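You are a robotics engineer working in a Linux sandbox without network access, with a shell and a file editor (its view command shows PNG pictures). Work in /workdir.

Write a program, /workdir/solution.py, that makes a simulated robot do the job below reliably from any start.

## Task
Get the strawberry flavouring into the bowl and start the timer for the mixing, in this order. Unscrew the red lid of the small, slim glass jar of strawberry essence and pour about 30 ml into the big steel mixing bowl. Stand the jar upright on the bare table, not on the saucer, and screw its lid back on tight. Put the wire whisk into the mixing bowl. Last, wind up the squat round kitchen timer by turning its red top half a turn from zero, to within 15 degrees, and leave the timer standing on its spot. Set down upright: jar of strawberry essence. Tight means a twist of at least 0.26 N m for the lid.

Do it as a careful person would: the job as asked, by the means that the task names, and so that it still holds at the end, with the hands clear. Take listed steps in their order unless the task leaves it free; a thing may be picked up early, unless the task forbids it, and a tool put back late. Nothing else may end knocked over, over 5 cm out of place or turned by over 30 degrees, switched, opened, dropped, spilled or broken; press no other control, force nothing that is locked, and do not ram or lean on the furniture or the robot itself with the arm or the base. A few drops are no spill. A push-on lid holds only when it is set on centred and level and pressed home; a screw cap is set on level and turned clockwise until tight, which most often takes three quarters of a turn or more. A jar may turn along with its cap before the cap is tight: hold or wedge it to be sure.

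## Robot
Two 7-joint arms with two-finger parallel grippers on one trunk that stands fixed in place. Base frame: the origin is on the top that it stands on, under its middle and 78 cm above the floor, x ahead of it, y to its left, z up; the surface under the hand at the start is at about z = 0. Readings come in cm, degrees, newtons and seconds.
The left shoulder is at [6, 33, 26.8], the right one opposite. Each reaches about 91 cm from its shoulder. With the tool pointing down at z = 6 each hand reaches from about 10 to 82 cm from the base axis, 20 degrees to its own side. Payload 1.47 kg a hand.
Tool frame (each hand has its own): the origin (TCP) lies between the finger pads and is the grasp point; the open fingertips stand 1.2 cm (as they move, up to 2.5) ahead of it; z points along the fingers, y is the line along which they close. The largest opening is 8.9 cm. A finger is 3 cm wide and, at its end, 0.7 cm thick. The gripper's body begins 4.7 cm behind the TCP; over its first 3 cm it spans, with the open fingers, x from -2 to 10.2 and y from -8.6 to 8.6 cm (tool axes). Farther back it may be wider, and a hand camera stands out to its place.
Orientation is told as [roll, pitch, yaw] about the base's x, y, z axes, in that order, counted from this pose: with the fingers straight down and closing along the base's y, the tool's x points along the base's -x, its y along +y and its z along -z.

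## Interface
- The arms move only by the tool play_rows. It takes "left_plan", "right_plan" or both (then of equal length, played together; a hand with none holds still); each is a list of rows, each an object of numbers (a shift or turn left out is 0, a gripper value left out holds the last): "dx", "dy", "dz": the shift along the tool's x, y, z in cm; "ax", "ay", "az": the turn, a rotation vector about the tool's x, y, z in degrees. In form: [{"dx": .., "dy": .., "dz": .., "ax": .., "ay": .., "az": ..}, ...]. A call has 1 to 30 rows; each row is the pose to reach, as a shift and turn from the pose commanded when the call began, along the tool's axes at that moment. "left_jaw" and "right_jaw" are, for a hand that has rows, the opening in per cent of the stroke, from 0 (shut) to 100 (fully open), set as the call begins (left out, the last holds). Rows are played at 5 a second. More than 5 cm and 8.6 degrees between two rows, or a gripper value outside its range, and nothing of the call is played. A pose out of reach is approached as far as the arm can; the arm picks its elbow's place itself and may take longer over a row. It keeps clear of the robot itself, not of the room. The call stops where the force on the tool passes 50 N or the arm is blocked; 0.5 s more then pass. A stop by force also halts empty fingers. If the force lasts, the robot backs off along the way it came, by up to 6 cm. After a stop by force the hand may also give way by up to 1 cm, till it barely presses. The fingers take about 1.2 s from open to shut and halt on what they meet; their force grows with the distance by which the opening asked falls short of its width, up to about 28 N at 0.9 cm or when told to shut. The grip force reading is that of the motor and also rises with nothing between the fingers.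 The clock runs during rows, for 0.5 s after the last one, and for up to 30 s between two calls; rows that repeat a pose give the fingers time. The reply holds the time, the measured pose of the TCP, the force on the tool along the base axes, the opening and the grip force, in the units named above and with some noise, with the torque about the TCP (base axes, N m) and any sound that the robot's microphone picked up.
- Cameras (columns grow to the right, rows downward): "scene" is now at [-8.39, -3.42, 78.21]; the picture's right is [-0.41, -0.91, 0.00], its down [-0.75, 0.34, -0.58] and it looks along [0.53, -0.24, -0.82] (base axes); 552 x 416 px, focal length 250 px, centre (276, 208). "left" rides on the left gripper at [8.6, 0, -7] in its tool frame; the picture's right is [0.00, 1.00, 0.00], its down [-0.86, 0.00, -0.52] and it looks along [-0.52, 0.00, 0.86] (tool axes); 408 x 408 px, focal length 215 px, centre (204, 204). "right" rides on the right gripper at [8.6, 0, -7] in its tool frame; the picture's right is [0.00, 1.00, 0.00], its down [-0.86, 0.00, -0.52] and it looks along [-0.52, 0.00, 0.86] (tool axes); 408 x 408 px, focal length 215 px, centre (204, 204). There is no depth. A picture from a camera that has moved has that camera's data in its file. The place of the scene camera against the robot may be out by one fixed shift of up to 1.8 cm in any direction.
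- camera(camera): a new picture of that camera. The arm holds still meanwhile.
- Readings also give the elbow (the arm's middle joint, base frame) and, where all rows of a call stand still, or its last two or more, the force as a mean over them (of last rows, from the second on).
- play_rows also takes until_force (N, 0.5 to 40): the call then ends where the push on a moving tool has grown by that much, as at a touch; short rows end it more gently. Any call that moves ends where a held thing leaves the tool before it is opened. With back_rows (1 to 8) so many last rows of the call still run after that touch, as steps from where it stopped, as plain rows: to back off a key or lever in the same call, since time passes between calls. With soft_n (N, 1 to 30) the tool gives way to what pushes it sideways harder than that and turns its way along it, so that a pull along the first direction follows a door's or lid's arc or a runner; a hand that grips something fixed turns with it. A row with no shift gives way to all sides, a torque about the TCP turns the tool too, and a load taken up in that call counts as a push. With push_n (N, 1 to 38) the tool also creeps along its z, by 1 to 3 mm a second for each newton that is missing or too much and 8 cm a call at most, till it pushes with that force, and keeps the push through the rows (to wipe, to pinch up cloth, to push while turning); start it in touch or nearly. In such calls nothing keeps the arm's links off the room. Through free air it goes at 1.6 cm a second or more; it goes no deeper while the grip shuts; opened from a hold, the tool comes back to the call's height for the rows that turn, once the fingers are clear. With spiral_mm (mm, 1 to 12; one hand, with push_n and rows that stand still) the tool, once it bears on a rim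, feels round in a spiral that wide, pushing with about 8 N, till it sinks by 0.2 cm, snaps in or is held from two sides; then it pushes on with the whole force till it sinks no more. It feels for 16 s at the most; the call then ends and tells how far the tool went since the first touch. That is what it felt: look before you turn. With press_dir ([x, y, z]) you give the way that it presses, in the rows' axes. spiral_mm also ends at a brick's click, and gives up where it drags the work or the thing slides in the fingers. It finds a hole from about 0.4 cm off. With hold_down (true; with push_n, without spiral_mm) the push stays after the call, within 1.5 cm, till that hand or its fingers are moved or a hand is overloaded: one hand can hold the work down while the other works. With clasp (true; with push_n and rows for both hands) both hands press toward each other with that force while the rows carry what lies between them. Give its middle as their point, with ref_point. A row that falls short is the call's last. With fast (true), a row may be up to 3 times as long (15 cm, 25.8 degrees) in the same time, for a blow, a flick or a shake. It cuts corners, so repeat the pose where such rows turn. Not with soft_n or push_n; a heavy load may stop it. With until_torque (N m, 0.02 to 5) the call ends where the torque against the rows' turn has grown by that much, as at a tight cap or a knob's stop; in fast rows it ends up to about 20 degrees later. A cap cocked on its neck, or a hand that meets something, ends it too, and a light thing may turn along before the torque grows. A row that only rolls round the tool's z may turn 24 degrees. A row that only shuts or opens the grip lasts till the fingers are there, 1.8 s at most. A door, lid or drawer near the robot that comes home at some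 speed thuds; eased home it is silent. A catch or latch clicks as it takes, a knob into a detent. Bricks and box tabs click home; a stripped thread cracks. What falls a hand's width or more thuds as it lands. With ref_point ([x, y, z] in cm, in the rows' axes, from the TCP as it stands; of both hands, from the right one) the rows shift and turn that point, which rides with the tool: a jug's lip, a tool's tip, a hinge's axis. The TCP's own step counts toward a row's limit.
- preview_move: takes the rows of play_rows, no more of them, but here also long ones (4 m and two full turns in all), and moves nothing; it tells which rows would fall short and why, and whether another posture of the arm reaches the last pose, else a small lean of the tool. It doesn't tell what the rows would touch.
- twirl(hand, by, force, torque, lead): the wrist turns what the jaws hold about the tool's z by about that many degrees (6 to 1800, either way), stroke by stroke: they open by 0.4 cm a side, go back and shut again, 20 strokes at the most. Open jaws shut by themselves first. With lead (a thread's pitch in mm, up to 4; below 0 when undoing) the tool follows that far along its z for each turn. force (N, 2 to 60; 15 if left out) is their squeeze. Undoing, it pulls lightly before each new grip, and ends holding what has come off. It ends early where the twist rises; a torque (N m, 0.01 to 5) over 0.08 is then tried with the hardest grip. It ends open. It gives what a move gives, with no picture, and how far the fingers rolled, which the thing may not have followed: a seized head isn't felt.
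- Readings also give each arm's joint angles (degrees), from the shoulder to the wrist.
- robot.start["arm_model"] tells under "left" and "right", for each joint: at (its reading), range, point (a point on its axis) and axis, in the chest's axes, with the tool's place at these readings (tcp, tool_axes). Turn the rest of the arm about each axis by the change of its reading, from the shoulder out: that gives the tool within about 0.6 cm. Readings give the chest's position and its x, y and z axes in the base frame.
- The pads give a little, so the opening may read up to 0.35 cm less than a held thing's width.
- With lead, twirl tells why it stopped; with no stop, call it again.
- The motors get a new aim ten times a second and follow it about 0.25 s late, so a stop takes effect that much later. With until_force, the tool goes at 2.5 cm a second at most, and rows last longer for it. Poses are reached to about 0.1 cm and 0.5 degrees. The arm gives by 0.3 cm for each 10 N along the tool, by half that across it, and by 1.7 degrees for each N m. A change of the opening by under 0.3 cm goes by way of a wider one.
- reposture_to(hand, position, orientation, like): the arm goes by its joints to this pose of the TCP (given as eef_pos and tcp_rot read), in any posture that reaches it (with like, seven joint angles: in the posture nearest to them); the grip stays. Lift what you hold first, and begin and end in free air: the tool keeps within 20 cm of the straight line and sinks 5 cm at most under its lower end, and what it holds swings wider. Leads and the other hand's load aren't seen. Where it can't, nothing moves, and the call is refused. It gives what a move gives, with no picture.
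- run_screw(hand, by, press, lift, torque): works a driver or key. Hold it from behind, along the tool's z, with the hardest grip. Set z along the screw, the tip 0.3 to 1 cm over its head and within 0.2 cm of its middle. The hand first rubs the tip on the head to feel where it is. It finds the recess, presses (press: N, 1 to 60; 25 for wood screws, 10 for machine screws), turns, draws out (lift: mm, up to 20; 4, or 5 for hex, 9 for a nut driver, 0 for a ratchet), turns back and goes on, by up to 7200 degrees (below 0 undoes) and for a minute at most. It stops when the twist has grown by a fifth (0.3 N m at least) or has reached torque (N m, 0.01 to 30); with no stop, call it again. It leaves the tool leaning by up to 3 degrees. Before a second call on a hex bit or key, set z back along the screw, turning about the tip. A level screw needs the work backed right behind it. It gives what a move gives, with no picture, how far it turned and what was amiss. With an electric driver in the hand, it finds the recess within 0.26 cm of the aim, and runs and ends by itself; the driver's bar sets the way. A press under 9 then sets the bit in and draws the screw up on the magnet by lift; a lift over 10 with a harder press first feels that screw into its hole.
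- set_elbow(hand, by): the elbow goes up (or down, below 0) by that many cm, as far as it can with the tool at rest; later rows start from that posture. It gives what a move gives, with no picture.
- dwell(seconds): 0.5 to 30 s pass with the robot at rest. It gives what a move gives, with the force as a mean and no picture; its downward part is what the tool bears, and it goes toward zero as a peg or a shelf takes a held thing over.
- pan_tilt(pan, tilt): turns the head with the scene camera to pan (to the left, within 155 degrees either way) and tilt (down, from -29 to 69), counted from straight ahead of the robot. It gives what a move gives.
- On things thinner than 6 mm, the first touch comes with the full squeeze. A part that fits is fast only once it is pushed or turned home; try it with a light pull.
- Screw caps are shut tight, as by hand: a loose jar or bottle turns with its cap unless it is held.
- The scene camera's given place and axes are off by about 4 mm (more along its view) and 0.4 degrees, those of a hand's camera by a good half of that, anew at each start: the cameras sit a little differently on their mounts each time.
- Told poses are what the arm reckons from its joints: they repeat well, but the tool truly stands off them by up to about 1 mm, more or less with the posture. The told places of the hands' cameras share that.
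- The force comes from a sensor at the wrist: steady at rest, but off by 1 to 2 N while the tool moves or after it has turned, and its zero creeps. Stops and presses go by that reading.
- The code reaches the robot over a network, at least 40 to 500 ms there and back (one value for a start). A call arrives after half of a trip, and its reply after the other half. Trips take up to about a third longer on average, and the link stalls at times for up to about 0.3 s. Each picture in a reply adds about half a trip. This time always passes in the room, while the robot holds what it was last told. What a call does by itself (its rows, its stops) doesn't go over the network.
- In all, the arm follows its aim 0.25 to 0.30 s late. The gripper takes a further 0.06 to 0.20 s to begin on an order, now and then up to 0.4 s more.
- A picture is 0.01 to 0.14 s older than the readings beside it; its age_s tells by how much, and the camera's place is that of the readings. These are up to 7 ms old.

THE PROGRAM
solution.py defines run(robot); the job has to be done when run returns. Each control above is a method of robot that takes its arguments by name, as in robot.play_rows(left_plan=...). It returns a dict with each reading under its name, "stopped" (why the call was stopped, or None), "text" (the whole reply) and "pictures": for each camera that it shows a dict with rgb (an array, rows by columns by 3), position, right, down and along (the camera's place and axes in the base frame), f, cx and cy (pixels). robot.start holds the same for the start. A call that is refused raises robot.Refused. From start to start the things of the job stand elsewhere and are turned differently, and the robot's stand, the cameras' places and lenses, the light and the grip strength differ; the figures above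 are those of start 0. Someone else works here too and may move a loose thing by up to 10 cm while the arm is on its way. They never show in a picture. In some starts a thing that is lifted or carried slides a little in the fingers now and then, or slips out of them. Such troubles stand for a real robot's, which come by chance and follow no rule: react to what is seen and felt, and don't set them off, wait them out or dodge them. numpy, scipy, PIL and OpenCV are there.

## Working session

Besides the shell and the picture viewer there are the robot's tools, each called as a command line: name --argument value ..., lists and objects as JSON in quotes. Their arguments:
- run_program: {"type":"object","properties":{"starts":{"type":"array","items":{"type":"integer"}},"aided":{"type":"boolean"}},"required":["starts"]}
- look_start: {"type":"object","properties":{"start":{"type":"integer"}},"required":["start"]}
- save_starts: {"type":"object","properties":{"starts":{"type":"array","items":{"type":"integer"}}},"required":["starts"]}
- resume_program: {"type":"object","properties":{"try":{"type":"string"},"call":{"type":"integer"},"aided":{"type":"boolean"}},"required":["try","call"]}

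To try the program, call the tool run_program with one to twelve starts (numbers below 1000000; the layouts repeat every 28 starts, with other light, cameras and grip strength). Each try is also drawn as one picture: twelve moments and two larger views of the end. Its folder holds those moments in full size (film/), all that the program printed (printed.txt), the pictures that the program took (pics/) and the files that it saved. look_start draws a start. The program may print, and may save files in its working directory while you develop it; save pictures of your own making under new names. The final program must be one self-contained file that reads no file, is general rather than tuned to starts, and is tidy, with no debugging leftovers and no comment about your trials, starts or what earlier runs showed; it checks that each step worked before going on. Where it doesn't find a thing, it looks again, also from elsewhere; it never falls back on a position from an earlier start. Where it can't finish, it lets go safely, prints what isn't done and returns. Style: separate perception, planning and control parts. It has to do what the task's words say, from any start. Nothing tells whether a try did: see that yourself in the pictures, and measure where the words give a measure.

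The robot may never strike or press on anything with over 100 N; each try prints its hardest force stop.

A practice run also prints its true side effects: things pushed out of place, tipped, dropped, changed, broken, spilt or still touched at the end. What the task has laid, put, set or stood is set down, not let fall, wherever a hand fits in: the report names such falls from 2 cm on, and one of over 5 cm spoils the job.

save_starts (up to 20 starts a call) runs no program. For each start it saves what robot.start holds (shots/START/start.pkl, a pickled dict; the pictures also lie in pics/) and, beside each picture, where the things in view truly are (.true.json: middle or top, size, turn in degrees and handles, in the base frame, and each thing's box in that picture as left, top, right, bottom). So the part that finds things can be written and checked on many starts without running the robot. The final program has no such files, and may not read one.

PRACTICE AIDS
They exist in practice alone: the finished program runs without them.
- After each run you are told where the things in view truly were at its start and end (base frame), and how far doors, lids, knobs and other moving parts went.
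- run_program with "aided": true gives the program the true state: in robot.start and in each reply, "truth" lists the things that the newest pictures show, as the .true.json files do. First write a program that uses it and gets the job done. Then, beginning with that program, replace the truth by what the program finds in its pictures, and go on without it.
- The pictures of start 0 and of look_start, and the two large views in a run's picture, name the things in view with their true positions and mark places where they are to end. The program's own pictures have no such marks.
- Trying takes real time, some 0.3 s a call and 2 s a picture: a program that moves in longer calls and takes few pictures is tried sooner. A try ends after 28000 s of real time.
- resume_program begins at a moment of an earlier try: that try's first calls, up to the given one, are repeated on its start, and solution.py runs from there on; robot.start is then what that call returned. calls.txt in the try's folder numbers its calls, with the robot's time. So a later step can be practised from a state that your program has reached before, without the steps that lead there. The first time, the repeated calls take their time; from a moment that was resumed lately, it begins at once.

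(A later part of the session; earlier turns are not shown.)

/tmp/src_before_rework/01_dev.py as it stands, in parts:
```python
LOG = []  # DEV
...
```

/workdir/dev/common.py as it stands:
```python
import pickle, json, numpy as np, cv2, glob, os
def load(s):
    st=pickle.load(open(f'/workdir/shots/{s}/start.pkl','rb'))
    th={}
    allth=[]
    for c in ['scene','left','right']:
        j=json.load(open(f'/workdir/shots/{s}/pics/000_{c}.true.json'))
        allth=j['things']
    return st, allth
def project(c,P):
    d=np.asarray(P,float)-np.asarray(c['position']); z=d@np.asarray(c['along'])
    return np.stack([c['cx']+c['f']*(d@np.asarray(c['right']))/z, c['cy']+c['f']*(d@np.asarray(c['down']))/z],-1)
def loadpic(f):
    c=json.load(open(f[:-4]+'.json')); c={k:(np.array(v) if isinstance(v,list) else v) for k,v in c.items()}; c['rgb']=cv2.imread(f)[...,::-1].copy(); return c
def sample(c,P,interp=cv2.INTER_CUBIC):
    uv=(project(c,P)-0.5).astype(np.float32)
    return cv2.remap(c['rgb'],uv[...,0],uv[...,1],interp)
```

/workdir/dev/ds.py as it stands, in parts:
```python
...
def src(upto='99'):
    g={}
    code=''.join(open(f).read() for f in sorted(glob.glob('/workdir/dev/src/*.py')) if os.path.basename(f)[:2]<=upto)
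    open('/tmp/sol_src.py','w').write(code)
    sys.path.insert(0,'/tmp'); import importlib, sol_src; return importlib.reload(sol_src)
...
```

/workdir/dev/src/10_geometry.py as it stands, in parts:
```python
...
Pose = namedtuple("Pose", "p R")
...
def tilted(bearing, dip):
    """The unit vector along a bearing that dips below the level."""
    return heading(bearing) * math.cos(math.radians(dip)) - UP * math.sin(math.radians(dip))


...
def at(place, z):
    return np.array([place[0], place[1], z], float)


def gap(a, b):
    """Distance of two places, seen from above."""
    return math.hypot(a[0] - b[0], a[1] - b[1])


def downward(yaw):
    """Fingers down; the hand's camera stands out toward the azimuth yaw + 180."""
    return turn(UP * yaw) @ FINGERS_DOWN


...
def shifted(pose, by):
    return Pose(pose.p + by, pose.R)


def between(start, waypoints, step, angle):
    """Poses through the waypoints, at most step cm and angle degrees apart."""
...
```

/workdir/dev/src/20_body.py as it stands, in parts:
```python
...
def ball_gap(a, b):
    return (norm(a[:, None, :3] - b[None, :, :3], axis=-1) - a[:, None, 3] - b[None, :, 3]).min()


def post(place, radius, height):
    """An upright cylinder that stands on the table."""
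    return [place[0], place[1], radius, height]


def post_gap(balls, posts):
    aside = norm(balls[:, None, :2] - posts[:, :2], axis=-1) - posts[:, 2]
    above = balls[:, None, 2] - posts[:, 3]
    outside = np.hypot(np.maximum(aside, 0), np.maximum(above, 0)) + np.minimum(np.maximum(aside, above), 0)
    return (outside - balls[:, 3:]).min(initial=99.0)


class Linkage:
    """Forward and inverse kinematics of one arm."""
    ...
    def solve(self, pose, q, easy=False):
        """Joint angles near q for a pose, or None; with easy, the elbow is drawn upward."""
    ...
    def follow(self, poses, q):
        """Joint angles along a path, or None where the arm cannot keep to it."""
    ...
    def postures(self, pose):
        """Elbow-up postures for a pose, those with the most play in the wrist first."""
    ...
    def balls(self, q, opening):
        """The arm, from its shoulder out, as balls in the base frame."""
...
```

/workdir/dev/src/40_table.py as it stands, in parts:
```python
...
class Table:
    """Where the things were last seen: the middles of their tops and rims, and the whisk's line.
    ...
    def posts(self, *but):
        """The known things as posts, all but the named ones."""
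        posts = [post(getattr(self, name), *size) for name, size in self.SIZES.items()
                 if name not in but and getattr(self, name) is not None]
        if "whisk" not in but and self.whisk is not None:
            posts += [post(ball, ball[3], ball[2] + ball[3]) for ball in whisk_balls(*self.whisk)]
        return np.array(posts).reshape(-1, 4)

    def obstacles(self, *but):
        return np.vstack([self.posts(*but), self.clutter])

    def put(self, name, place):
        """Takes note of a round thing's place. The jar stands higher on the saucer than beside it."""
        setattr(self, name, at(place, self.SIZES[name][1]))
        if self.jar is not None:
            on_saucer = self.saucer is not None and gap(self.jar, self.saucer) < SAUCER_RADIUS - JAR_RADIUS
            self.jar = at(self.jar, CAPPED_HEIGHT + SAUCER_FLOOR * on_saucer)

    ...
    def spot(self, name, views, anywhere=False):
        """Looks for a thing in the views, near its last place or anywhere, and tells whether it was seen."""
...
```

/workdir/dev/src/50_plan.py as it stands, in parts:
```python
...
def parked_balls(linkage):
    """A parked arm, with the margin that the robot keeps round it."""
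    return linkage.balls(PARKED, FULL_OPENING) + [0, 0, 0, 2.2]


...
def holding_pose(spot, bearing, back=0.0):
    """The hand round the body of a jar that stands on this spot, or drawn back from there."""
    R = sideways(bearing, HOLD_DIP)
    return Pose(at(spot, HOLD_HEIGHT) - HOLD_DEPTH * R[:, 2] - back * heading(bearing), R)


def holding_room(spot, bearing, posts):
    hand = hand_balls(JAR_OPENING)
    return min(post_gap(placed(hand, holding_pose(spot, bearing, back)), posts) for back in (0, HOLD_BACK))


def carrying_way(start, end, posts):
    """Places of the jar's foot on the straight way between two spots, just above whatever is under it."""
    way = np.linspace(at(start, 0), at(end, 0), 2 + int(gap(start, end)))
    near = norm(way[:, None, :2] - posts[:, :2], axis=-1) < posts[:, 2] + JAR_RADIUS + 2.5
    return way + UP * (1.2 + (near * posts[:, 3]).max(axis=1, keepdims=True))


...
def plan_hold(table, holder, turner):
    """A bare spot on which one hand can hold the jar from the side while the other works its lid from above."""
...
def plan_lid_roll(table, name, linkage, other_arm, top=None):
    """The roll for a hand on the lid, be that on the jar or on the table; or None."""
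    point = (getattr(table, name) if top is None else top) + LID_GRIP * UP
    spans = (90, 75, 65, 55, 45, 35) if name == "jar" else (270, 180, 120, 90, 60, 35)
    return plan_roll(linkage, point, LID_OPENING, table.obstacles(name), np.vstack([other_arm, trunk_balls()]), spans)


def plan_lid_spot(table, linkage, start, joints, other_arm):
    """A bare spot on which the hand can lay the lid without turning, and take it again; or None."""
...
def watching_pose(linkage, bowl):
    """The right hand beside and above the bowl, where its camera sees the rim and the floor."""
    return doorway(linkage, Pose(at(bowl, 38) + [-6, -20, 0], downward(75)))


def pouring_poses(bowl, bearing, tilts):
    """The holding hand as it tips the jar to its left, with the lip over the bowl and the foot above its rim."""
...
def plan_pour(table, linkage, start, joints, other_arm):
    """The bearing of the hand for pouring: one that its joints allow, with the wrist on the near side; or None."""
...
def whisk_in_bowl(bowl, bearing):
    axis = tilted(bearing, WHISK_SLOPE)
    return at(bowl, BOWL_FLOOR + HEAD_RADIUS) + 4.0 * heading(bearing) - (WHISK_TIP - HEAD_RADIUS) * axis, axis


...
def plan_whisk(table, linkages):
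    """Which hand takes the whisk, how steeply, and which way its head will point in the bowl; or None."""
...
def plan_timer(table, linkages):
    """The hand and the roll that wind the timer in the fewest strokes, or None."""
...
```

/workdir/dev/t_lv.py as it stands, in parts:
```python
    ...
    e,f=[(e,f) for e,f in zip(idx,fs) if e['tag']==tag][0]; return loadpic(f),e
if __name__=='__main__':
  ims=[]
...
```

```bash
cd /workdir/dev/src; cat 70_job.py; cat ../wrap.py ../ds.py
```

```text
# ---------------------------------------------------------------- control: the job

STATIONS = [                          # where the hands look from
    {"left": ((22, 20, 38), downward(0)), "right": ((22, -20, 38), downward(0))},
    {"left": ((52, 14, 38), sideways(-10, 82)), "right": ((54, -18, 38), sideways(10, 82))},
    {"left": ((58, 20, 38), sideways(0, 68)), "right": ((44, -24, 38), sideways(50, 80))},
    {"left": ((36, 16, 38), downward(90)), "right": ((36, -16, 38), downward(-90))},
]
RINGS = {"jar": LID_RINGS, "lid": LID_RINGS, "timer": TIMER_RINGS}
ATTEMPTS = 5
SNUG, TIGHT_ENOUGH, TIGHT = 0.16, 0.3, 0.42     # twists on the lid
WINDING, WINDING_PUSH = 182.5, 12.0             # the push keeps the timer's base from turning along


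class Job:
    """The left hand holds the jar and pours, the right one turns the lid; either takes the whisk and the timer."""

    def __init__(self, robot):
        self.rig, self.table = Rig(robot), Table()
        self.arms = self.rig.arms
        self.holder, self.turner = self.arms["left"], self.arms["right"]
        self.linkages = {hand: arm.linkage for hand, arm in self.arms.items()}
        self.hold = self.roll = self.neck = None

    def insist(self, name, step):
        """Repeats a step that gives nothing, or loses its thing, until it has worked."""
        for _ in range(ATTEMPTS):
            try:
                result = step()
                if result:
                    return result
            except Lost as loss:
                note("LOST", loss)  # DEV
                if not self.search(name):
                    raise Trouble(f"the {name} is not to be seen") from loss
        raise Trouble(f"{ATTEMPTS} attempts with the {name} did not work out")

    def give_up(self):
        """Sets down what the hands hold and takes them away."""
        steps = [self.turner.let_go, self.turner.park, self.holder.let_go]
        if self.holder.load and self.neck is not None and self.holder.aim.p[2] > BOWL_HEIGHT:
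            steps.insert(2, self.lower_jar)
        for step in steps:
            with contextlib.suppress(Trouble):
                step()

    # ------------------------------------------------ looking

    def look_from(self, station):
        """Views from the head and from the free hands, as far as these can get to the station."""
        free = [arm for arm in self.arms.values() if not arm.load]
        for arm in free:
            place, R = station[arm.hand]
            with contextlib.suppress(Trouble):
                arm.fly(Pose(np.array(place, float), R))
        return [self.rig.look(camera) for camera in [arm.hand for arm in free] + ["scene"] * (station is STATIONS[0])]

    def survey(self):
        """Finds all things, from as many stations as it takes."""
        views = self.look_from(STATIONS[0])
        for station in STATIONS[1:]:
            views += self.look_from(station)
            for name in self.table.missing():
                self.table.spot(name, views, anywhere=True)
            if not self.table.missing():
                robot = [post(linkage.shoulder, 8, 0) for linkage in self.linkages.values()] + [post((0, 0), 6, 0)]
                self.table.clutter = find_clutter(views, np.vstack([self.table.posts(), robot]))
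                return
        raise Trouble("not found: " + ", ".join(self.table.missing()))

    def search(self, name):
        """Looks all over the table for a thing that is not where it was, and tells whether it was seen."""
        for arm in self.arms.values():
            if not arm.load:
                arm.park()
        views = self.look_from(STATIONS[0])
        for station in STATIONS[1:]:
            views += self.look_from(station)
            if self.table.spot(name, views, anywhere=True):
                return True
        return False

    def sight(self, arm, name):
        """The middle of a red top as the hand's camera sees it, or None."""
        view = arm.look()
        top = fit_red_top(view, getattr(self.table, name), RINGS[name])
        if top is None:
            rough = self.table.find(name, [view], getattr(self.table, name))
            if rough is not None:
                top = fit_red_top(view, at(rough, getattr(self.table, name)[2]), RINGS[name])
        return top

    def close_in(self, arm, name, roll, yaw, height, opening):
        """Lowers the open hand round a red top, and tells whether that was where the roll was planned for."""
        planned, sightings = getattr(self.table, name), {}
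        above, span = at(planned, HOVER_HEIGHT), min(roll.first - roll.last, 90)
        arm.fly(Pose(above, downward(roll.first)), roll.posture, opening)
        for share in (0, 1, 0.5):
            if len(sightings) < 2:
                arm.swivel(roll.first - share * span, above)
                if (seen := self.sight(arm, name)) is not None:
                    sightings[arm.yaw] = seen
        if len(sightings) < 2:
            raise Lost(f"the {name} is not where it was")
        top, bias = without_bias(list(sightings.values()), list(sightings))
        note("centred", name, top, bias)  # DEV
        self.table.put(name, top if norm(bias) < 1.0 else seen)
        if norm(bias) > 1.0 or gap(top, planned) > 1.5:
            return False
        arm.swivel(yaw, top + (height + 3) * UP)
        seen = self.sight(arm, name)
        if seen is not None: note("residual", float(gap(seen, top + turn(yaw * UP) @ bias)))  # DEV
        if seen is not None and gap(seen, top + turn(yaw * UP) @ bias) < 0.5:
            if not arm.attempt(Pose(top + height * UP, downward(yaw)), step=0.5, rest=2, until_force=6):
                return True
        arm.hover()
        return False

    def locate_bowl(self, *arms):
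        """Finds the bowl anew from these hands and the head, and tells how far it is from its last place."""
        before = self.table.bowl
        views = [self.rig.look(camera) for camera in [arm.hand for arm in arms] + ["scene"]]
        if not (self.table.spot("bowl", views) or self.table.spot("bowl", views, anywhere=True) or self.search("bowl")):
            raise Trouble("the bowl is not to be seen")
        return gap(before, self.table.bowl)

    # ------------------------------------------------ holding the jar

    def find_hold(self):
        self.hold = plan_hold(self.table, self.holder.linkage, self.turner.linkage)
        if self.hold is None:
            raise Trouble("no bare spot with room to hold the jar")

    def move_jar(self):
        """Takes the jar by its lid to a bare spot where it can be held from the side."""
        table = self.table
        for arm in (self.turner, self.holder):
            roll = plan_lid_roll(table, "jar", arm.linkage, parked_balls(arm.other.linkage))
            if roll and gap(table.jar, arm.linkage.shoulder) > 21:
                break
        else:
            raise Trouble("no room to take the jar by its lid")
        arm.other.park()
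        reached = self.close_in(arm, "jar", roll, roll.last, LID_GRIP - 0.2, LID_OPENING + 1)
        table.refresh([arm.look(), self.rig.look("scene")], "saucer", "timer", "bowl")
        if not reached:
            return False
        self.find_hold()
        carried = arm.grip(2 * LID_RADIUS)
        if carried:
            way = carrying_way(table.jar, self.hold.spot, table.posts("jar")) + (CAPPED_HEIGHT + LID_GRIP) * UP
            arm.move(*[Pose(place, arm.aim.R) for place in way], step=1.2, rest=1)
            carried = arm.feel_down(arm.aim.p[2] - CAPPED_HEIGHT + 0.2) and arm.holds(2 * LID_RADIUS)
            table.put("jar", self.hold.spot)
        arm.set_fingers(LID_OPENING + 1)
        arm.hover()
        return carried

    def hold_jar(self):
        """Takes the shut jar by its body."""
        arm, (spot, bearing, posture) = self.holder, self.hold
        back = holding_pose(spot, bearing, HOLD_BACK)
        self.turner.park()
        arm.fly(shifted(back, HOVER_HEIGHT * UP), posture, JAR_OPENING)
        for height in (9.0, 0.0):
            stopped = arm.attempt(shifted(back, height * UP), rest=1, until_force=None if height else 8)
            seen = self.sight(arm, "jar")
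            if stopped or seen is None or gap(seen, spot) > 1.2:
                break
        else:
            if self.clasp_jar(spot):
                return True
        self.release_jar()
        if seen is not None:
            self.table.put("jar", seen)
        return False

    def clasp_jar(self, place):
        stopped = self.holder.attempt(holding_pose(place, self.hold.bearing), step=0.5, rest=2, until_force=8)
        return not stopped and self.holder.grip(2 * JAR_RADIUS)

    def back_off(self):
        """Opens the holding hand and draws it back from the jar."""
        arm, back = self.holder, holding_pose(self.hold.spot, self.hold.bearing, HOLD_BACK)
        arm.set_fingers(JAR_OPENING)
        arm.move(Pose(at(back.p, arm.aim.p[2]), back.R), step=1.0)
        return back

    def release_jar(self):
        self.holder.move(shifted(self.back_off(), HOVER_HEIGHT * UP))

    def sight_mouth(self):
        mouth = find_neck(self.holder.look(), self.neck, self.hold.spot)
        if mouth is None:
            raise Trouble("the open jar does not stand before the hand")
        self.table.put("jar", mouth)
        return mouth

    def regrip_jar(self):
        """Lets the open jar stand by itself and takes it anew, so that it is upright and at its height."""
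        self.holder.move(self.back_off(), step=1.0, rest=2, until_force=8)
        self.hold = self.hold._replace(spot=at(self.sight_mouth(), 0.0))
        if not self.clasp_jar(self.hold.spot):
            raise Trouble("the open jar could not be taken again")
        self.sight_mouth()

    def lower_jar(self):
        """Takes the held jar to its spot and sinks until it stands, however far it may have slid."""
        arm, pose = self.holder, holding_pose(self.hold.spot, self.hold.bearing)
        arm.move(shifted(pose, JAR_LIFT * UP), shifted(pose, 6 * UP), step=2, angle=4, rest=2)
        if not arm.feel_down(7.0):
            raise Trouble("the jar did not meet the table")
        note("stood", arm.pose.p - pose.p)  # DEV

    # ------------------------------------------------ the lid

    def lid_is_on(self):
        """Whether the holding hand sees the lid down over the neck. Fingers on it hide its top and foot alike."""
        view = self.holder.look()
        foot, top = (lid_share(view, self.table.jar, JAR_HEIGHT + dz) for dz in (-0.6, 0.25))
        note("lid on", foot, top)  # DEV
        return top > 0.1 and foot > 0.5 * top

    def plan_turning(self):
        self.roll = plan_lid_roll(self.table, "jar", self.turner.linkage, self.holder.balls())
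        if self.roll is None:
            raise Trouble("no room to turn the lid")
        return self.roll

    def reach_lid(self):
        roll = self.plan_turning()
        return self.close_in(self.turner, "jar", roll, roll.last, LID_GRIP, LID_OPENING)

    def regrip_lid(self, point, yaw):
        arm = self.turner
        arm.set_fingers(LID_OPENING)
        arm.swivel(yaw, point)
        if not arm.grip(2 * LID_RADIUS):
            raise Trouble(f"the fingers shut to {arm.opening:.1f} cm instead of on the lid")

    def unscrew(self):
        """Turns the lid stroke by stroke, until a light pull finds it free, and lifts it off."""
        arm, (first, last, _), point = self.turner, self.roll, self.table.jar + LID_GRIP * UP
        for turned in np.arange(first - last, 900, first - last):
            self.regrip_lid(point, last)
            stroke = rolling(point, last, first, 5, THREAD_PITCH)
            if arm.play(stroke + stroke[-1:] * 2):
                raise Trouble("the lid would not turn")
            point, slack = stroke[-1].p, arm.force[2]
            if turned > 180:
                arm.move(shifted(stroke[-1], 0.4 * UP), step=0.15, rest=3)
                note("pull", float(turned), float(arm.force[2] - slack))  # DEV
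                if arm.force[2] > slack - 2.5 and not arm.attempt(shifted(stroke[-1], 2 * UP), step=0.3, until_force=8):
                    arm.move(shifted(stroke[-1], LID_LIFT * UP), step=1.0)
                    return
                arm.move(stroke[-1])
        raise Trouble("the lid does not come off")

    def lay_lid(self):
        arm = self.turner
        pose = plan_lid_spot(self.table, arm.linkage, arm.aim, arm.joints, self.holder.balls())
        if pose is None:
            raise Trouble("no bare spot for the lid")
        arm.move(Pose(at(pose.p, arm.aim.p[2]), pose.R), shifted(pose, 2 * UP), step=1.5, rest=1)
        arm.feel_down(2.5)
        arm.set_fingers(LID_OPENING + 1)
        self.table.put("lid", pose.p)

    def take_lid_off(self):
        """Unscrews the lid and lays it on the table. One that has fallen is looked for when it is needed."""
        self.insist("jar", self.reach_lid)
        with contextlib.suppress(Slipped):
            self.unscrew()
            self.lay_lid()
        self.turner.hover()
        return not self.lid_is_on()

    def take_lid(self):
        """Picks the lid from the table, with the hand turned as nearly as it can be as it will be over the jar."""
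        arm, goal = self.turner, self.plan_turning()
        if self.table.lid is None:
            raise Lost("the lid has fallen")
        roll = plan_lid_roll(self.table, "lid", arm.linkage, self.holder.balls())
        if roll is None:
            raise Trouble("no room to pick up the lid")
        if not self.close_in(arm, "lid", roll, np.clip(goal.first, roll.last, roll.first), LID_GRIP, LID_OPENING + 1):
            return False
        if arm.grip(2 * LID_RADIUS):
            self.table.lid = None
            return True
        arm.let_go()
        return False

    def seat_lid(self):
        """Carries the lid to the jar and feels it down over the neck."""
        arm, seat = self.turner, self.table.jar + (LOOSE_LID + LID_GRIP) * UP
        yaw = np.clip(arm.yaw, self.roll.last, self.roll.first)
        arm.move(Pose(at(arm.aim.p, seat[2] + LID_LIFT), arm.aim.R), step=1.5)
        arm.carry(seat + LID_LIFT * UP, yaw)
        for width in (0.4, 0.7, 1.0):
            arm.move(Pose(seat + 2.6 * UP, downward(yaw)), step=1.0, rest=2)
            arm.feel_down(3.2, 4.0)
            note("seat", arm.pose.p - seat)  # DEV
            if arm.pose.p[2] > seat[2] + 0.3:
                arm.feel_round(width)
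                note("spiral", arm.pose.p - seat)  # DEV
            if self.lid_is_on() or arm.pose.p[2] < seat[2] + 0.3:
                arm.set_fingers(LID_OPENING + 1)
                return
        arm.move(Pose(seat + LID_LIFT * UP, downward(yaw)))
        self.lay_lid()

    def set_lid_on(self):
        self.insist("lid", self.take_lid)
        with contextlib.suppress(Slipped):
            self.seat_lid()
        self.turner.hover()
        return self.lid_is_on()

    def tighten(self, point):
        """Turns the snug lid on in small steps, and tells the greatest twist that it took."""
        arm, twist = self.turner, 0.0
        self.regrip_lid(point, self.roll.first)
        slack = arm.twist
        for pose in rolling(point, self.roll.first, self.roll.last, 3):
            if twist < TIGHT:
                arm.move(pose, rest=1)
                twist = max(twist, arm.twist - slack)
        note("tight", float(twist))  # DEV
        return twist

    def screw(self):
        """Screws the loose lid on, and tells whether it got tight. One that binds early is cocked."""
        arm, (first, last, _), turned = self.turner, self.roll, 0.0
        while turned < 720:
            point = self.table.jar + UP * (LID_GRIP + LOOSE_LID - THREAD_PITCH * turned / 360)
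            self.regrip_lid(point, first)
            bound = arm.play(rolling(point - 0.12 * UP, first, last, 4, THREAD_PITCH), until_torque=SNUG)
            turned += max(first - arm.yaw, 20.0)
            note("screw", float(turned), bool(bound))  # DEV
            if bound and turned < 120:
                return False
            if bound and self.tighten(point) > TIGHT_ENOUGH:
                return True
        return False

    def screw_lid_on(self):
        if not self.set_lid_on():
            return False
        self.insist("jar", self.reach_lid)
        tight = self.screw()
        self.turner.set_fingers(LID_OPENING)
        self.turner.hover()
        if not tight:
            self.insist("jar", self.take_lid_off)
        return tight

    # ------------------------------------------------ the essence

    def open_jar(self):
        self.insist("jar", lambda: self.move_jar() and self.hold_jar())
        self.insist("jar", self.take_lid_off)
        self.neck = neck_patterns(self.holder.look(), at(self.table.jar, JAR_HEIGHT)[None])[0]

    def lift_jar(self):
        """Lifts the open jar, and tells whether its body is still in the fingers."""
        arm, raised = self.holder, shifted(holding_pose(self.hold.spot, self.hold.bearing), JAR_LIFT * UP)
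        with contextlib.suppress(Slipped):
            if not arm.attempt(raised, step=1.0, rest=1) and arm.holds(2 * JAR_RADIUS):
                return True
            arm.feel_down(JAR_LIFT + 1)
        self.regrip_jar()
        return False

    def tip_jar(self):
        """Pours, once the bowl is seen under the jar, and tells whether the essence is seen in the bowl."""
        arm, bowl = self.holder, self.table.bowl
        bearing = plan_pour(self.table, arm.linkage, arm.aim, arm.joints, self.turner.balls())
        if bearing is None:
            raise Trouble("the bowl is out of reach for pouring")
        arm.move(*pouring_poses(bowl, bearing, [0]), step=2, angle=4, rest=3)
        if self.locate_bowl(arm, self.turner) > 2.0:
            return False
        note("puddle before", puddle_share(self.rig.look("right"), self.table.bowl))  # DEV
        tilts = [*range(5, 70, 5), *np.linspace(70, POUR_TILT, 16)]
        stopped = arm.play(pouring_poses(bowl, bearing, tilts))
        if not stopped:
            self.rig.call("dwell", seconds=5.0)
        arm.move(*pouring_poses(bowl, bearing, (70, 50, 25, 0) if not stopped else [0]), step=2, angle=6, rest=10)
        share = puddle_share(self.rig.look(self.turner.hand), self.table.bowl)
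        note("puddle", share)  # DEV
        return not stopped and share > 0.2

    def pour(self):
        self.turner.fly(watching_pose(self.turner.linkage, self.table.bowl))
        self.locate_bowl(self.turner)
        self.insist("jar", self.lift_jar)
        try:
            if not any(self.tip_jar() for _ in range(3)):
                raise Trouble("no essence is seen in the bowl")
        except Slipped as slip:
            raise Trouble("the open jar fell out of the hand") from slip

    def stand_jar(self):
        table = self.table
        table.refresh([self.rig.look(camera) for camera in (self.turner.hand, "scene")], "timer")
        if holding_room(self.hold.spot, self.hold.bearing, table.posts("jar")) < 0.3:
            self.find_hold()
        with contextlib.suppress(Slipped):
            self.lower_jar()
        self.regrip_jar()

    def close_jar(self):
        self.insist("lid", self.screw_lid_on)
        self.turner.park()
        self.release_jar()
        if self.sight(self.holder, "jar") is None and not self.search("jar"):
            raise Trouble("the shut jar is not seen standing")

    # ------------------------------------------------ the whisk

    def take_whisk(self):
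        """Grips the whisk's handle and gives the plan for it, or None."""
        table = self.table
        plan = plan_whisk(table, self.linkages)
        if plan is None:
            raise Trouble("neither hand can take the whisk to the bowl")
        note("whisk plan", plan.hand, plan.dip, float(plan.bearing))  # DEV
        arm, planned = self.arms[plan.hand], whisk_grasp(table.whisk, plan.dip)
        arm.other.park()
        arm.fly(Pose(at(planned.p, HOVER_HEIGHT), planned.R), plan.posture)
        for height in (11.0, 6.0):
            if not table.spot("whisk", [arm.look()]):
                raise Lost("the whisk is not where it was")
            grasp = whisk_grasp(table.whisk, plan.dip)
            if gap(planned.p, grasp.p) > 3.0 or norm(rotvec(planned.R.T @ grasp.R)) > 15:
                return None
            arm.move(Pose(at(grasp.p, height), grasp.R), rest=1, opening=FULL_OPENING if height > 6 else WHISK_OPENING)
        if not arm.attempt(grasp, step=0.5, rest=1, until_force=6) and arm.grip(2 * HANDLE_RADIUS):
            return plan
        arm.set_fingers(WHISK_OPENING)
        arm.hover()
        return None

    def carry_whisk(self):
        """Takes the whisk from the table and leaves it in the bowl, its handle on the rim."""
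        table, plan = self.table, self.take_whisk()
        if plan is None:
            return False
        arm = self.arms[plan.hand]
        route = whisk_route(table.whisk, plan.dip, table.bowl, plan.bearing)
        arm.move(route[0], step=1.0)
        arm.move(*route[1:3], step=2.0, angle=4, rest=3)
        self.locate_bowl(arm)
        route = whisk_route(table.whisk, plan.dip, table.bowl, plan.bearing)
        with contextlib.suppress(Slipped):
            arm.move(*route[2:4], shifted(route[4], 3 * UP), step=1.5, angle=4, rest=1)
            touched = arm.feel_down(4.5, 2.0)
            note("whisk down", touched, arm.pose.p - route[4].p)  # DEV
        arm.set_fingers(3.6)
        arm.move(shifted(arm.aim, -7 * arm.aim.R[:, 2]), step=1.0)
        arm.move(shifted(arm.aim, 6 * UP), opening=FULL_OPENING, rest=2)
        table.whisk = whisk_in_bowl(table.bowl, plan.bearing)
        seen = fit_whisk(arm.look(), table.whisk[0], WHISK_SLOPE)
        if seen is not None and gap(seen[0], table.bowl) < BOWL_RADIUS + 4:
            table.whisk = seen[0], tilted(seen[1], WHISK_SLOPE)
            return True
        return not self.search("whisk")

    def place_whisk(self):
        self.insist("whisk", self.carry_whisk)

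    # ------------------------------------------------ the timer

    def reach_timer(self):
        plan = plan_timer(self.table, self.linkages)
        if plan is None:
            raise Trouble("no room to take the timer")
        arm, roll = self.arms[plan[0]], plan[1]
        arm.other.park()
        return (arm, roll) if self.close_in(arm, "timer", roll, roll.first, TIMER_GRIP, TIMER_OPENING) else None

    def wind_timer(self):
        """Turns the top clockwise in as few strokes as there is room for, counting by the hand's measured roll."""
        arm, (first, last, _) = self.insist("timer", self.reach_timer)
        point, left = self.table.timer + TIMER_GRIP * UP, WINDING
        while left > 4:
            arm.swivel(first, point)
            if not arm.grip(2 * TIMER_RADIUS):
                raise Trouble(f"the fingers shut to {arm.opening:.1f} cm instead of on the timer")
            start = arm.yaw
            arm.press(WINDING_PUSH)
            stroke = rolling(arm.aim.p, first, start - left / math.ceil((left - 1) / (first - last)), 7.5)
            arm.play(stroke + stroke[-1:] * 2)
            arm.move(Pose(point, arm.aim.R))
            if start - arm.yaw < 2 or not arm.holds(2 * TIMER_RADIUS):
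                raise Trouble("the timer's top does not turn")
            left -= start - arm.yaw
            note("wound", float(WINDING - left))  # DEV
            arm.set_fingers(TIMER_OPENING)
        arm.hover()
        seen = self.sight(arm, "timer")
        arm.rise()
        if seen is None or gap(seen, point) > 3.0:
            raise Trouble("the timer is not seen standing on its spot")


def run(robot):
    job = Job(robot)
    steps = [("find the things", job.survey), ("unscrew the lid", job.open_jar), ("pour the essence", job.pour),
             ("stand the jar", job.stand_jar), ("screw the lid on", job.close_jar),
             ("put the whisk into the bowl", job.place_whisk), ("wind the timer", job.wind_timer)]
    for done, (_, step) in enumerate(steps):
        try:
            note("STEP", _)  # DEV
            step()
        except Trouble as trouble:
            note("TROUBLE", trouble)  # DEV
            job.give_up()
            print(f"Stopped: {trouble}. Not done: " + "; ".join(name for name, _ in steps[done:]) + ".")
            return


class _Spy:
    NAMES = {'jar of strawberry essence': 'jar', 'steel mixing bowl': 'bowl', 'whisk': 'whisk', 'dial': 'dial', 'kitchen timer': 'timer', 'lid': 'lid', 'saucer': 'saucer'}
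    def __init__(s, robot):
        import json
        s.r, s.start, s.Refused, s.n, s.T, s.idx, s.last = robot, robot.start, robot.Refused, 0, {}, [], robot.start
        s.f = open('log.txt', 'w'); LOGFILE.append(s.f); s.truth(robot.start)
    def truth(s, r):
        for t in r.get('truth') or []:
            k = s.NAMES.get(t['name'])
            if k is None or (k == 'lid' and t['size'][0] < 3.8 and t['centre'][1] > 5): continue
            v = (t['centre'], t.get('yaw', t.get('now')), t.get('tilt'))
            if s.T.get(k) != v: s.T[k] = v; print('    T', k, *v, file=s.f)
    def __getattr__(s, name):
        def call(**k):
            import json
            try: r = getattr(s.r, name)(**k)
            except s.Refused as e:
                s.n += 1; print(s.n, name, 'REFUSED', e, file=s.f, flush=True); raise
            s.n += 1
            if name == 'camera':
                print(s.n, 'pic', k['camera'], file=s.f)
                s.idx.append(dict(tag=str(s.n), cam=k['camera'], truth=r.get('truth'), state={a: b for a, b in s.last.items() if a not in ('pictures', 'truth', 'text', 'arm_model')}))
                json.dump(s.idx, open('index.json', 'w'))
            elif 'time' in r:
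                s.last = r
                hs = [h for h in HANDS if h + '_plan' in k or k.get('hand') == h] or []
                o = {a: (round(b, 2) if isinstance(b, float) else b) for a, b in k.items() if a not in ('left_plan', 'right_plan', 'like', 'position', 'orientation', 'hand')}
                print(s.n, r['time'], name[:4], o or '', *[f"{h[0].upper()} {r[h+'_eef_pos']} {r[h+'_tcp_rot']} w{r[h+'_gripper_width']} g{r[h+'_grasp_force']} F{r.get(h+'_mean force') or r[h+'_wrist_force']} M{r[h+'_moment']} q{[round(x) for x in r[h+'_joint angles']]}".replace(', ', ',') for h in hs], file=s.f)
            if r.get('stopped'): print('    STOP', r['stopped'][:150], file=s.f)
            x = [l for l in r['text'].split('\n') if l and not l.startswith(('time', 'left_', 'right_', 'chest', 'head', 'taken', 'stopped')) and 'joints allow' not in l]
            if x and name != 'camera': print('    TEXT', x, file=s.f)
            s.truth(r); s.f.flush()
            return r
        return call

_run = run
def run(robot):
    _run(_Spy(robot))
import sys,glob,json,os,pickle,numpy as np,cv2
sys.path.insert(0,'/workdir/dev')
from common import load,loadpic
def src(upto='99'):
    g={}
    code=''.join(open(f).read() for f in sorted(glob.glob('/workdir/dev/src/*.py')) if os.path.basename(f)[:2]<=upto)
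    open('/tmp/sol_src.py','w').write(code)
    sys.path.insert(0,'/tmp'); import importlib, sol_src; return importlib.reload(sol_src)
def shots(d):
    """list of (tag, cam, picture, state), truth dict for a try folder with index.json"""
    idx=json.load(open(d+'/index.json')); s=int(d.split('start')[-1])
    fs=[f for f in sorted(glob.glob(d+'/pics/*.png')) if not os.path.basename(f).startswith('000')]
    T={}
    out=[]
    for e,f in zip(idx,fs):
        assert e['cam'] in f
        for t in e['truth'] or []:
            if t['name']!='lid' or abs(t['centre'][2]-10.1)<.3 and t['size'][0]>3.8 and t['centre'][1]<5: T[t['name']]=t
        out.append((e['tag'],e['cam'],loadpic(f),e['state']))
    return out,T
```

```bash
cd /workdir/dev; cat > t_plan.py <<'E'
import sys,time; sys.path.insert(0,'/workdir/dev')
from ds import *
S=src('59'); np.set_printoptions(precision=1,suppress=True,linewidth=220)
def truth_table(s):
    st,th=load(s); T={}
    for c in ['scene','left','right']:
        for t in json.load(open(f'/workdir/shots/{s}/pics/000_{c}.true.json'))['things']:
            if t['name']!='lid': T[t['name']]=t
    tb=S.Table(); c=lambda n:np.array(T[n]['centre'])
    tb.put('saucer',c('jar of strawberry essence')); tb.put('jar',tb.saucer); tb.put('bowl',c('steel mixing bowl')); tb.put('timer',c('dial'))
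    wc=c('whisk'); tb.whisk=S.at(wc-[8,.2,0],1.4),S.tilted(0,-S.WHISK_PITCH)
    sv=wc+[-13.8,15.2,0]; tip=wc+[-33,3,0]
    tb.clutter=np.array([S.post(sv,11.5,6)]+[S.post(p,r,6) for p,r in zip(np.linspace(sv,tip,12),np.linspace(6,2.5,12))]+[S.post(wc+[12,-7,0],5,6),S.post(tb.jar+[10,-15,0],8,6)])
    return st,tb,np.array([S.post(wc+[15.5,5.8,0],3.8,27.7)])
def check(s,tb,st,bottle):
    L={h:S.Linkage(st,h) for h in S.HANDS}; t0=time.time(); S.LOG.clear()
    out=[s,'jar',tb.jar[:2],'tm',tb.timer[:2],'bowl',tb.bowl[:2]]
    for a,b in (('right','left'),('left','right')):
        r=S.plan_lid_roll(tb,'jar',L[a],S.parked_balls(L[b]))
        if r and S.gap(tb.jar,L[a].shoulder)>21: out+=['mover',a[0]]; break
    else: out+=['NO MOVER']
    h=S.plan_hold(tb,L['left'],L['right']); t1=time.time()
    if h is None: return out+['NO HOLD']
    out+=['S',h.spot[:2],h.bearing,'room %.1f'%S.holding_room(h.spot,h.bearing,tb.obstacles('jar')),'carry %.1f'%S.carrying_way(tb.jar,h.spot,tb.posts('jar'))[:,2].max()]
    tb.put('jar',h.spot); pose=S.holding_pose(h.spot,h.bearing); q=L['left'].solve(pose,h.posture); lb=L['left'].balls(q,4.3)
    out+=['park %.1f'%S.ball_gap(lb,S.parked_balls(L['right']))]
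    roll=S.plan_lid_roll(tb,'jar',L['right'],lb); out+=['roll %.0f'%(roll.first-roll.last)]
    st_=S.Pose(tb.jar+(S.LID_GRIP+S.LID_LIFT)*S.UP,S.downward(roll.first)); r=S.plan_lid_spot(tb,L['right'],st_,L['right'].solve(st_,roll.posture),lb); out+=['lid',r.p[:2] if r else 'NONE']
    if r: tb.put('lid',r.p)
    w=S.watching_pose(L['right'],tb.bowl); ps=L['right'].postures(w)
    if not ps: return out+['NO WATCH']
    wb=L['right'].balls(ps[0],8.88); out+=['wgap %.1f'%S.ball_gap(wb,lb)]
    up=S.shifted(pose,S.JAR_LIFT*S.UP); qu=L['left'].solve(up,q); b=S.plan_pour(tb,L['left'],up,qu,wb); out+=['pour',b]
    if b is not None:
        tr=L['left'].follow(S.between(up,S.pouring_poses(tb.bowl,b,(0,35,70,87)),6,15),qu); bodies=np.vstack([L['left'].balls(x,4.3) for x in [q,qu]+tr[::2]])
        out+=['bottle %.1f w %.1f'%(S.post_gap(bodies,bottle),S.ball_gap(bodies,wb))]
    tb.lid=None
    t2=time.time(); w=S.plan_whisk(tb,L); t3=time.time(); out+=['whisk',w and (w.hand[0],w.dip,round(w.bearing)),S.LOG[-1][12:]]
    if w: tb.whisk=S.whisk_in_bowl(tb.bowl,w.bearing)
    t=S.plan_timer(tb,L); out+=['timer',t and (t[0][0],round(t[1].first-t[1].last)),S.LOG[-1].split()[-1],np.diff([t0,t1,t2,t3,time.time()]).round()]
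    return out
if __name__=='__main__':
  for s in map(int,sys.argv[1:]):
    st,tb,bottle=truth_table(s); print(*check(s,tb,st,bottle),flush=True)
E
export OMP_NUM_THREADS=1; (python t_plan.py $(seq 0 13) > /tmp/a.txt 2>&1 &) ; sleep 2; python t_plan.py $(seq 14 27) > /tmp/b.txt 2>&1; sleep 10; cat /tmp/a.txt /tmp/b.txt
```

```text
0 jar [ 30.  -24.1] tm [13.1 -4. ] bowl [ 54.  -16.1] mover r S [27.5 -4. ] -160 room 3.3 carry 3.2 park 25.2 roll 55 lid NONE wgap 27.4 pour -70 bottle 12.1 w 17.8 whisk ('r', 75, -6) 30 1.67 timer ('l', 95) 2.42 [2. 0. 1. 0.]
1 jar [ 30.5 -18. ] tm [ 13.2 -15.4] bowl [ 54.5 -10. ] mover r S [23. -4.] -150 room 3.8 carry 3.2 park 22.9 roll 55 lid NONE wgap 25.1 pour -70 bottle 17.0 w 17.8 whisk ('r', 55, 0) 20 3.51 timer ('l', 95) 3.24 [1. 1. 1. 0.]
2 jar [ 32.7 -23. ] tm [29.1 -8. ] bowl [ 56.7 -15. ] mover r S [14.   0.5] -160 room 2.7 carry 7.1 park 23.1 roll 75 lid [ 18. -12.] wgap 25.3 pour -70 bottle 17.7 w 18.1 whisk ('r', 65, 20) 29 3.09 timer ('r', 185) 3.95 [0. 1. 1. 0.]
3 jar [ 33.3 -18. ] tm [18.1 -3.9] bowl [ 63.1 -18.3] mover r S [32.  -2.5] -160 room 3.9 carry 3.2 park 29.3 roll 55 lid [ 30. -36.] wgap 31.5 pour -80 bottle 11.2 w 18.8 whisk ('r', 55, -11) 17 4.05 timer ('l', 185) 3.83 [1. 1. 1. 0.]
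4 jar [ 35.  -26.6] tm [13.7 -4.1] bowl [ 64.3 -19. ] mover r S [27.5 -7. ] -160 room 4.7 carry 3.2 park 23.0 roll 55 lid NONE wgap 25.2 pour -80 bottle 9.7 w 19.0 whisk ('r', 65, 13) 21 2.90 timer ('l', 185) 2.08 [3. 1. 1. 0.]
5 jar [ 35.  -24.3] tm [41.  -8.6] bowl [ 59.  -16.3] mover r S [23.  -2.5] -160 room 3.8 carry 3.2 park 23.9 roll 65 lid [ 16. -10.] wgap 26.1 pour -70 bottle 16.7 w 17.8 whisk ('r', 65, 42) 24 3.77 timer ('r', 65) 2.47 [1. 1. 1. 1.]
6 jar [ 35.  -21.7] tm [18.8 -9.3] bowl [ 69.4 -16.3] mover r S [32.  -2.5] -160 room 4.0 carry 3.2 park 29.3 roll 55 lid [20.  2.] wgap 31.5 pour -75 bottle 8.2 w 19.7 whisk ('r', 47, -10) 19 4.61 timer ('l', 185) 3.87 [1. 1. 1. 0.]
7 jar [ 30. -27.] tm [ 9.6 -7.4] bowl [ 65.5 -25.3] mover r S [27.5 -8.5] -160 room 4.3 carry 3.2 park 21.9 roll 45 lid [ 44. -28.] wgap 24.1 pour -85 bottle 7.2 w 18.7 whisk ('r', 65, 7) 18 2.72 timer ('l', 95) 2.75 [1. 1. 1. 0.]
8 jar [ 28.5 -23. ] tm [27.4  1.6] bowl [ 57.2 -18.1] mover r S [ 35.  -11.5] -120 room 1.8 carry 3.2 park 25.6 roll 45 lid [16. -8.] wgap 27.8 pour -70 bottle 13.2 w 17.8 whisk ('r', 75, -9) 24 1.76 timer ('l', 185) 3.04 [4. 1. 1. 0.]
9 jar [ 27.6 -23. ] tm [ 10.1 -17.2] bowl [ 53.5 -18.5] mover r S [24.5 -7. ] -160 room 3.5 carry 3.2 park 21.0 roll 55 lid [14. -6.] wgap 23.2 pour -70 bottle 13.2 w 17.8 whisk ('r', 75, -8) 30 1.74 timer ('l', 50) 2.23 [1. 1. 1. 1.]
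10 jar [ 35.  -22.5] tm [35.6 -2.8] bowl [ 59.  -14.5] mover r S [14.   0.5] -160 room 3.1 carry 3.2 park 23.1 roll 75 lid [ 22. -14.] wgap 25.3 pour -70 bottle 18.1 w 17.8 whisk ('r', 65, 19) 28 3.08 timer ('r', 185) 3.66 [1. 1. 1. 0.]
11 jar [ 25.6 -23. ] tm [21.7  0.7] bowl [ 58.6 -21.4] mover r S [ 35.  -14.5] -110 room 3.0 carry 3.2 park 23.4 roll 55 lid [ 14. -10.] wgap 25.6 pour -85 bottle 9.4 w 19.2 whisk ('r', 75, 12) 24 1.87 timer ('r', 185) 8.30 [1. 1. 1. 0.]
12 jar [ 30.  -27.4] tm [24.3 -9.4] bowl [ 54.1 -21.6] mover r S [33.5  0.5] -160 room 0.8 carry 3.2 park 32.5 roll 55 lid [20.  2.] wgap 34.7 pour -70 bottle 5.4 w 17.8 whisk ('r', 75, -12) 5 6.55 timer ('l', 185) 3.37 [2. 1. 1. 0.]
13 jar [ 38.5 -23. ] tm [26.4 -0.4] bowl [ 68.  -21.2] mover r S [ 45.5 -11.5] -120 room 2.7 carry 3.2 park 29.6 roll 45 lid [ 26. -12.] wgap 36.1 pour -80 bottle 13.0 w 19.8 whisk ('r', 55, 11) 18 3.82 timer ('r', 185) 9.59 [4. 1. 1. 0.]
14 jar [ 30.  -25.9] tm [35.4 -6. ] bowl [ 54.  -17.9] mover r S [14. -7.] -150 room 2.9 carry 3.2 park 16.1 roll 65 lid NONE wgap 18.3 pour -70 bottle 17.8 w 11.9 whisk ('r', 75, 17) 35 2.02 timer ('r', 95) 3.18 [0. 1. 1. 0.]
15 jar [ 30.  -27.6] tm [21.1 -6.2] bowl [ 55.4 -21.4] mover r S [ 33.5 -14.5] -120 room 1.0 carry 3.2 park 22.5 roll 45 lid NONE wgap 24.7 pour -70 bottle 15.5 w 17.8 whisk ('r', 75, -12) 27 1.85 timer ('l', 185) 3.13 [4. 0. 1. 0.]
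16 jar [ 30.  -26.6] tm [ 35.4 -12.7] bowl [ 54.  -18.6] mover r S [17. -4.] -170 room 4.0 carry 3.2 park 19.7 roll 75 lid NONE wgap 21.9 pour -70 bottle 15.7 w 15.5 whisk ('r', 75, 42) 35 2.75 timer ('r', 65) 2.43 [1. 1. 1. 1.]
17 jar [ 27.3 -23. ] tm [26.9 -3.5] bowl [ 63.5 -17.7] mover r S [ 38. -16.] -110 room 3.1 carry 3.2 park 25.1 roll 55 lid [ 14. -10.] wgap 27.3 pour -80 bottle 6.0 w 18.8 whisk ('r', 65, -10) 20 2.80 timer ('r', 185) 4.88 [0. 1. 1. 0.]
18 jar [ 35.  -23.7] tm [37.9 -5.2] bowl [ 58.9 -16.6] mover r S [17. -1.] -160 room 3.6 carry 3.2 park 22.6 roll 75 lid [ 24. -14.] wgap 24.8 pour -70 bottle 18.3 w 18.1 whisk ('r', 65, 17) 24 3.02 timer ('r', 185) 3.00 [1. 1. 1. 0.]
19 jar [ 26.8 -23. ] tm [  7.6 -19.2] bowl [ 60.9 -22.2] mover r S [24.5 -7. ] -170 room 4.2 carry 3.2 park 20.8 roll 65 lid [ 14. -10.] wgap 23.0 pour -80 bottle 8.8 w 17.3 whisk ('r', 75, 11) 22 1.83 timer ('l', 35) 0.37 [1. 1. 1. 1.]
20 jar [ 35.  -14.8] tm [42.7 10.9] bowl [70.8 -7.1] mover r S [21.5  0.5] -180 room 3.5 carry 3.2 park 25.5 roll 90 lid [ 16. -10.] wgap 26.3 pour -70 bottle 8.3 w 20.3 whisk ('r', 65, 22) 5 26.08 timer ('l', 185) 9.87 [1. 1. 1. 0.]
21 jar [ 35.  -15.6] tm [26.4  2.4] bowl [ 69.3 -12. ] mover r S [45.5 -8.5] -110 room 2.9 carry 3.2 park 32.1 roll 55 lid [ 18. -10.] wgap 33.0 pour -75 bottle 10.3 w 20.1 whisk ('r', 47, -7) 17 7.63 timer ('l', 185) 7.89 [1. 1. 1. 0.]
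22 jar [ 35.  -24.6] tm [ 18.7 -13. ] bowl [ 59.  -16.6] mover r S [30.5 -4. ] -160 room 3.7 carry 3.2 park 27.2 roll 55 lid [20. -2.] wgap 29.4 pour -70 bottle 13.3 w 17.8 whisk ('r', 65, -8) 24 2.73 timer ('l', 185) 4.01 [1. 1. 1. 0.]
23 jar [ 30. -18.] tm [10.6 11. ] bowl [ 56.3 -13.3] mover r S [23. -4.] -150 room 3.8 carry 3.2 park 22.9 roll 55 lid [ 14. -10.] wgap 25.1 pour -70 bottle 16.2 w 17.8 whisk ('r', 55, -4) 20 3.61 timer ('r', 185) 3.33 [1. 1. 1. 0.]
24 jar [ 26.1 -23. ] tm [ 41.2 -12.2] bowl [ 61.2 -20.6] mover r S [23.  -5.5] -160 room 4.4 carry 3.2 park 21.3 roll 55 lid [ 14. -10.] wgap 23.5 pour -80 bottle 8.4 w 17.7 whisk ('r', 75, 38) 22 2.88 timer ('r', 65) 3.58 [1. 1. 1. 1.]
25 jar [ 28.2 -18. ] tm [11.2 -6. ] bowl [ 56.2 -11.4] mover r S [24.5 -1. ] -150 room 3.7 carry 3.2 park 26.2 roll 55 lid NONE wgap 28.4 pour -70 bottle 13.1 w 17.8 whisk ('r', 65, -2) 18 2.75 timer ('l', 95) 2.48 [1. 1. 1. 0.]
26 jar [ 35.  -23.2] tm [ 32.2 -10.1] bowl [ 61.2 -16.3] mover r S [14. -4.] -160 room 3.9 carry 3.2 park 18.8 roll 75 lid NONE wgap 21.0 pour -75 bottle 14.6 w 14.5 whisk ('r', 65, 17) 23 3.00 timer ('r', 185) 2.67 [1. 1. 1. 0.]
27 jar [ 35. -23.] tm [22.8  0.8] bowl [ 62.9 -17.5] mover r S [33.5 -7. ] -150 room 3.6 carry 3.2 park 27.7 roll 35 lid [16. -8.] wgap 29.9 pour -80 bottle 11.6 w 19.0 whisk ('r', 65, -10) 21 2.79 timer ('r', 185) 3.09 [4. 1. 1. 0.]
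```

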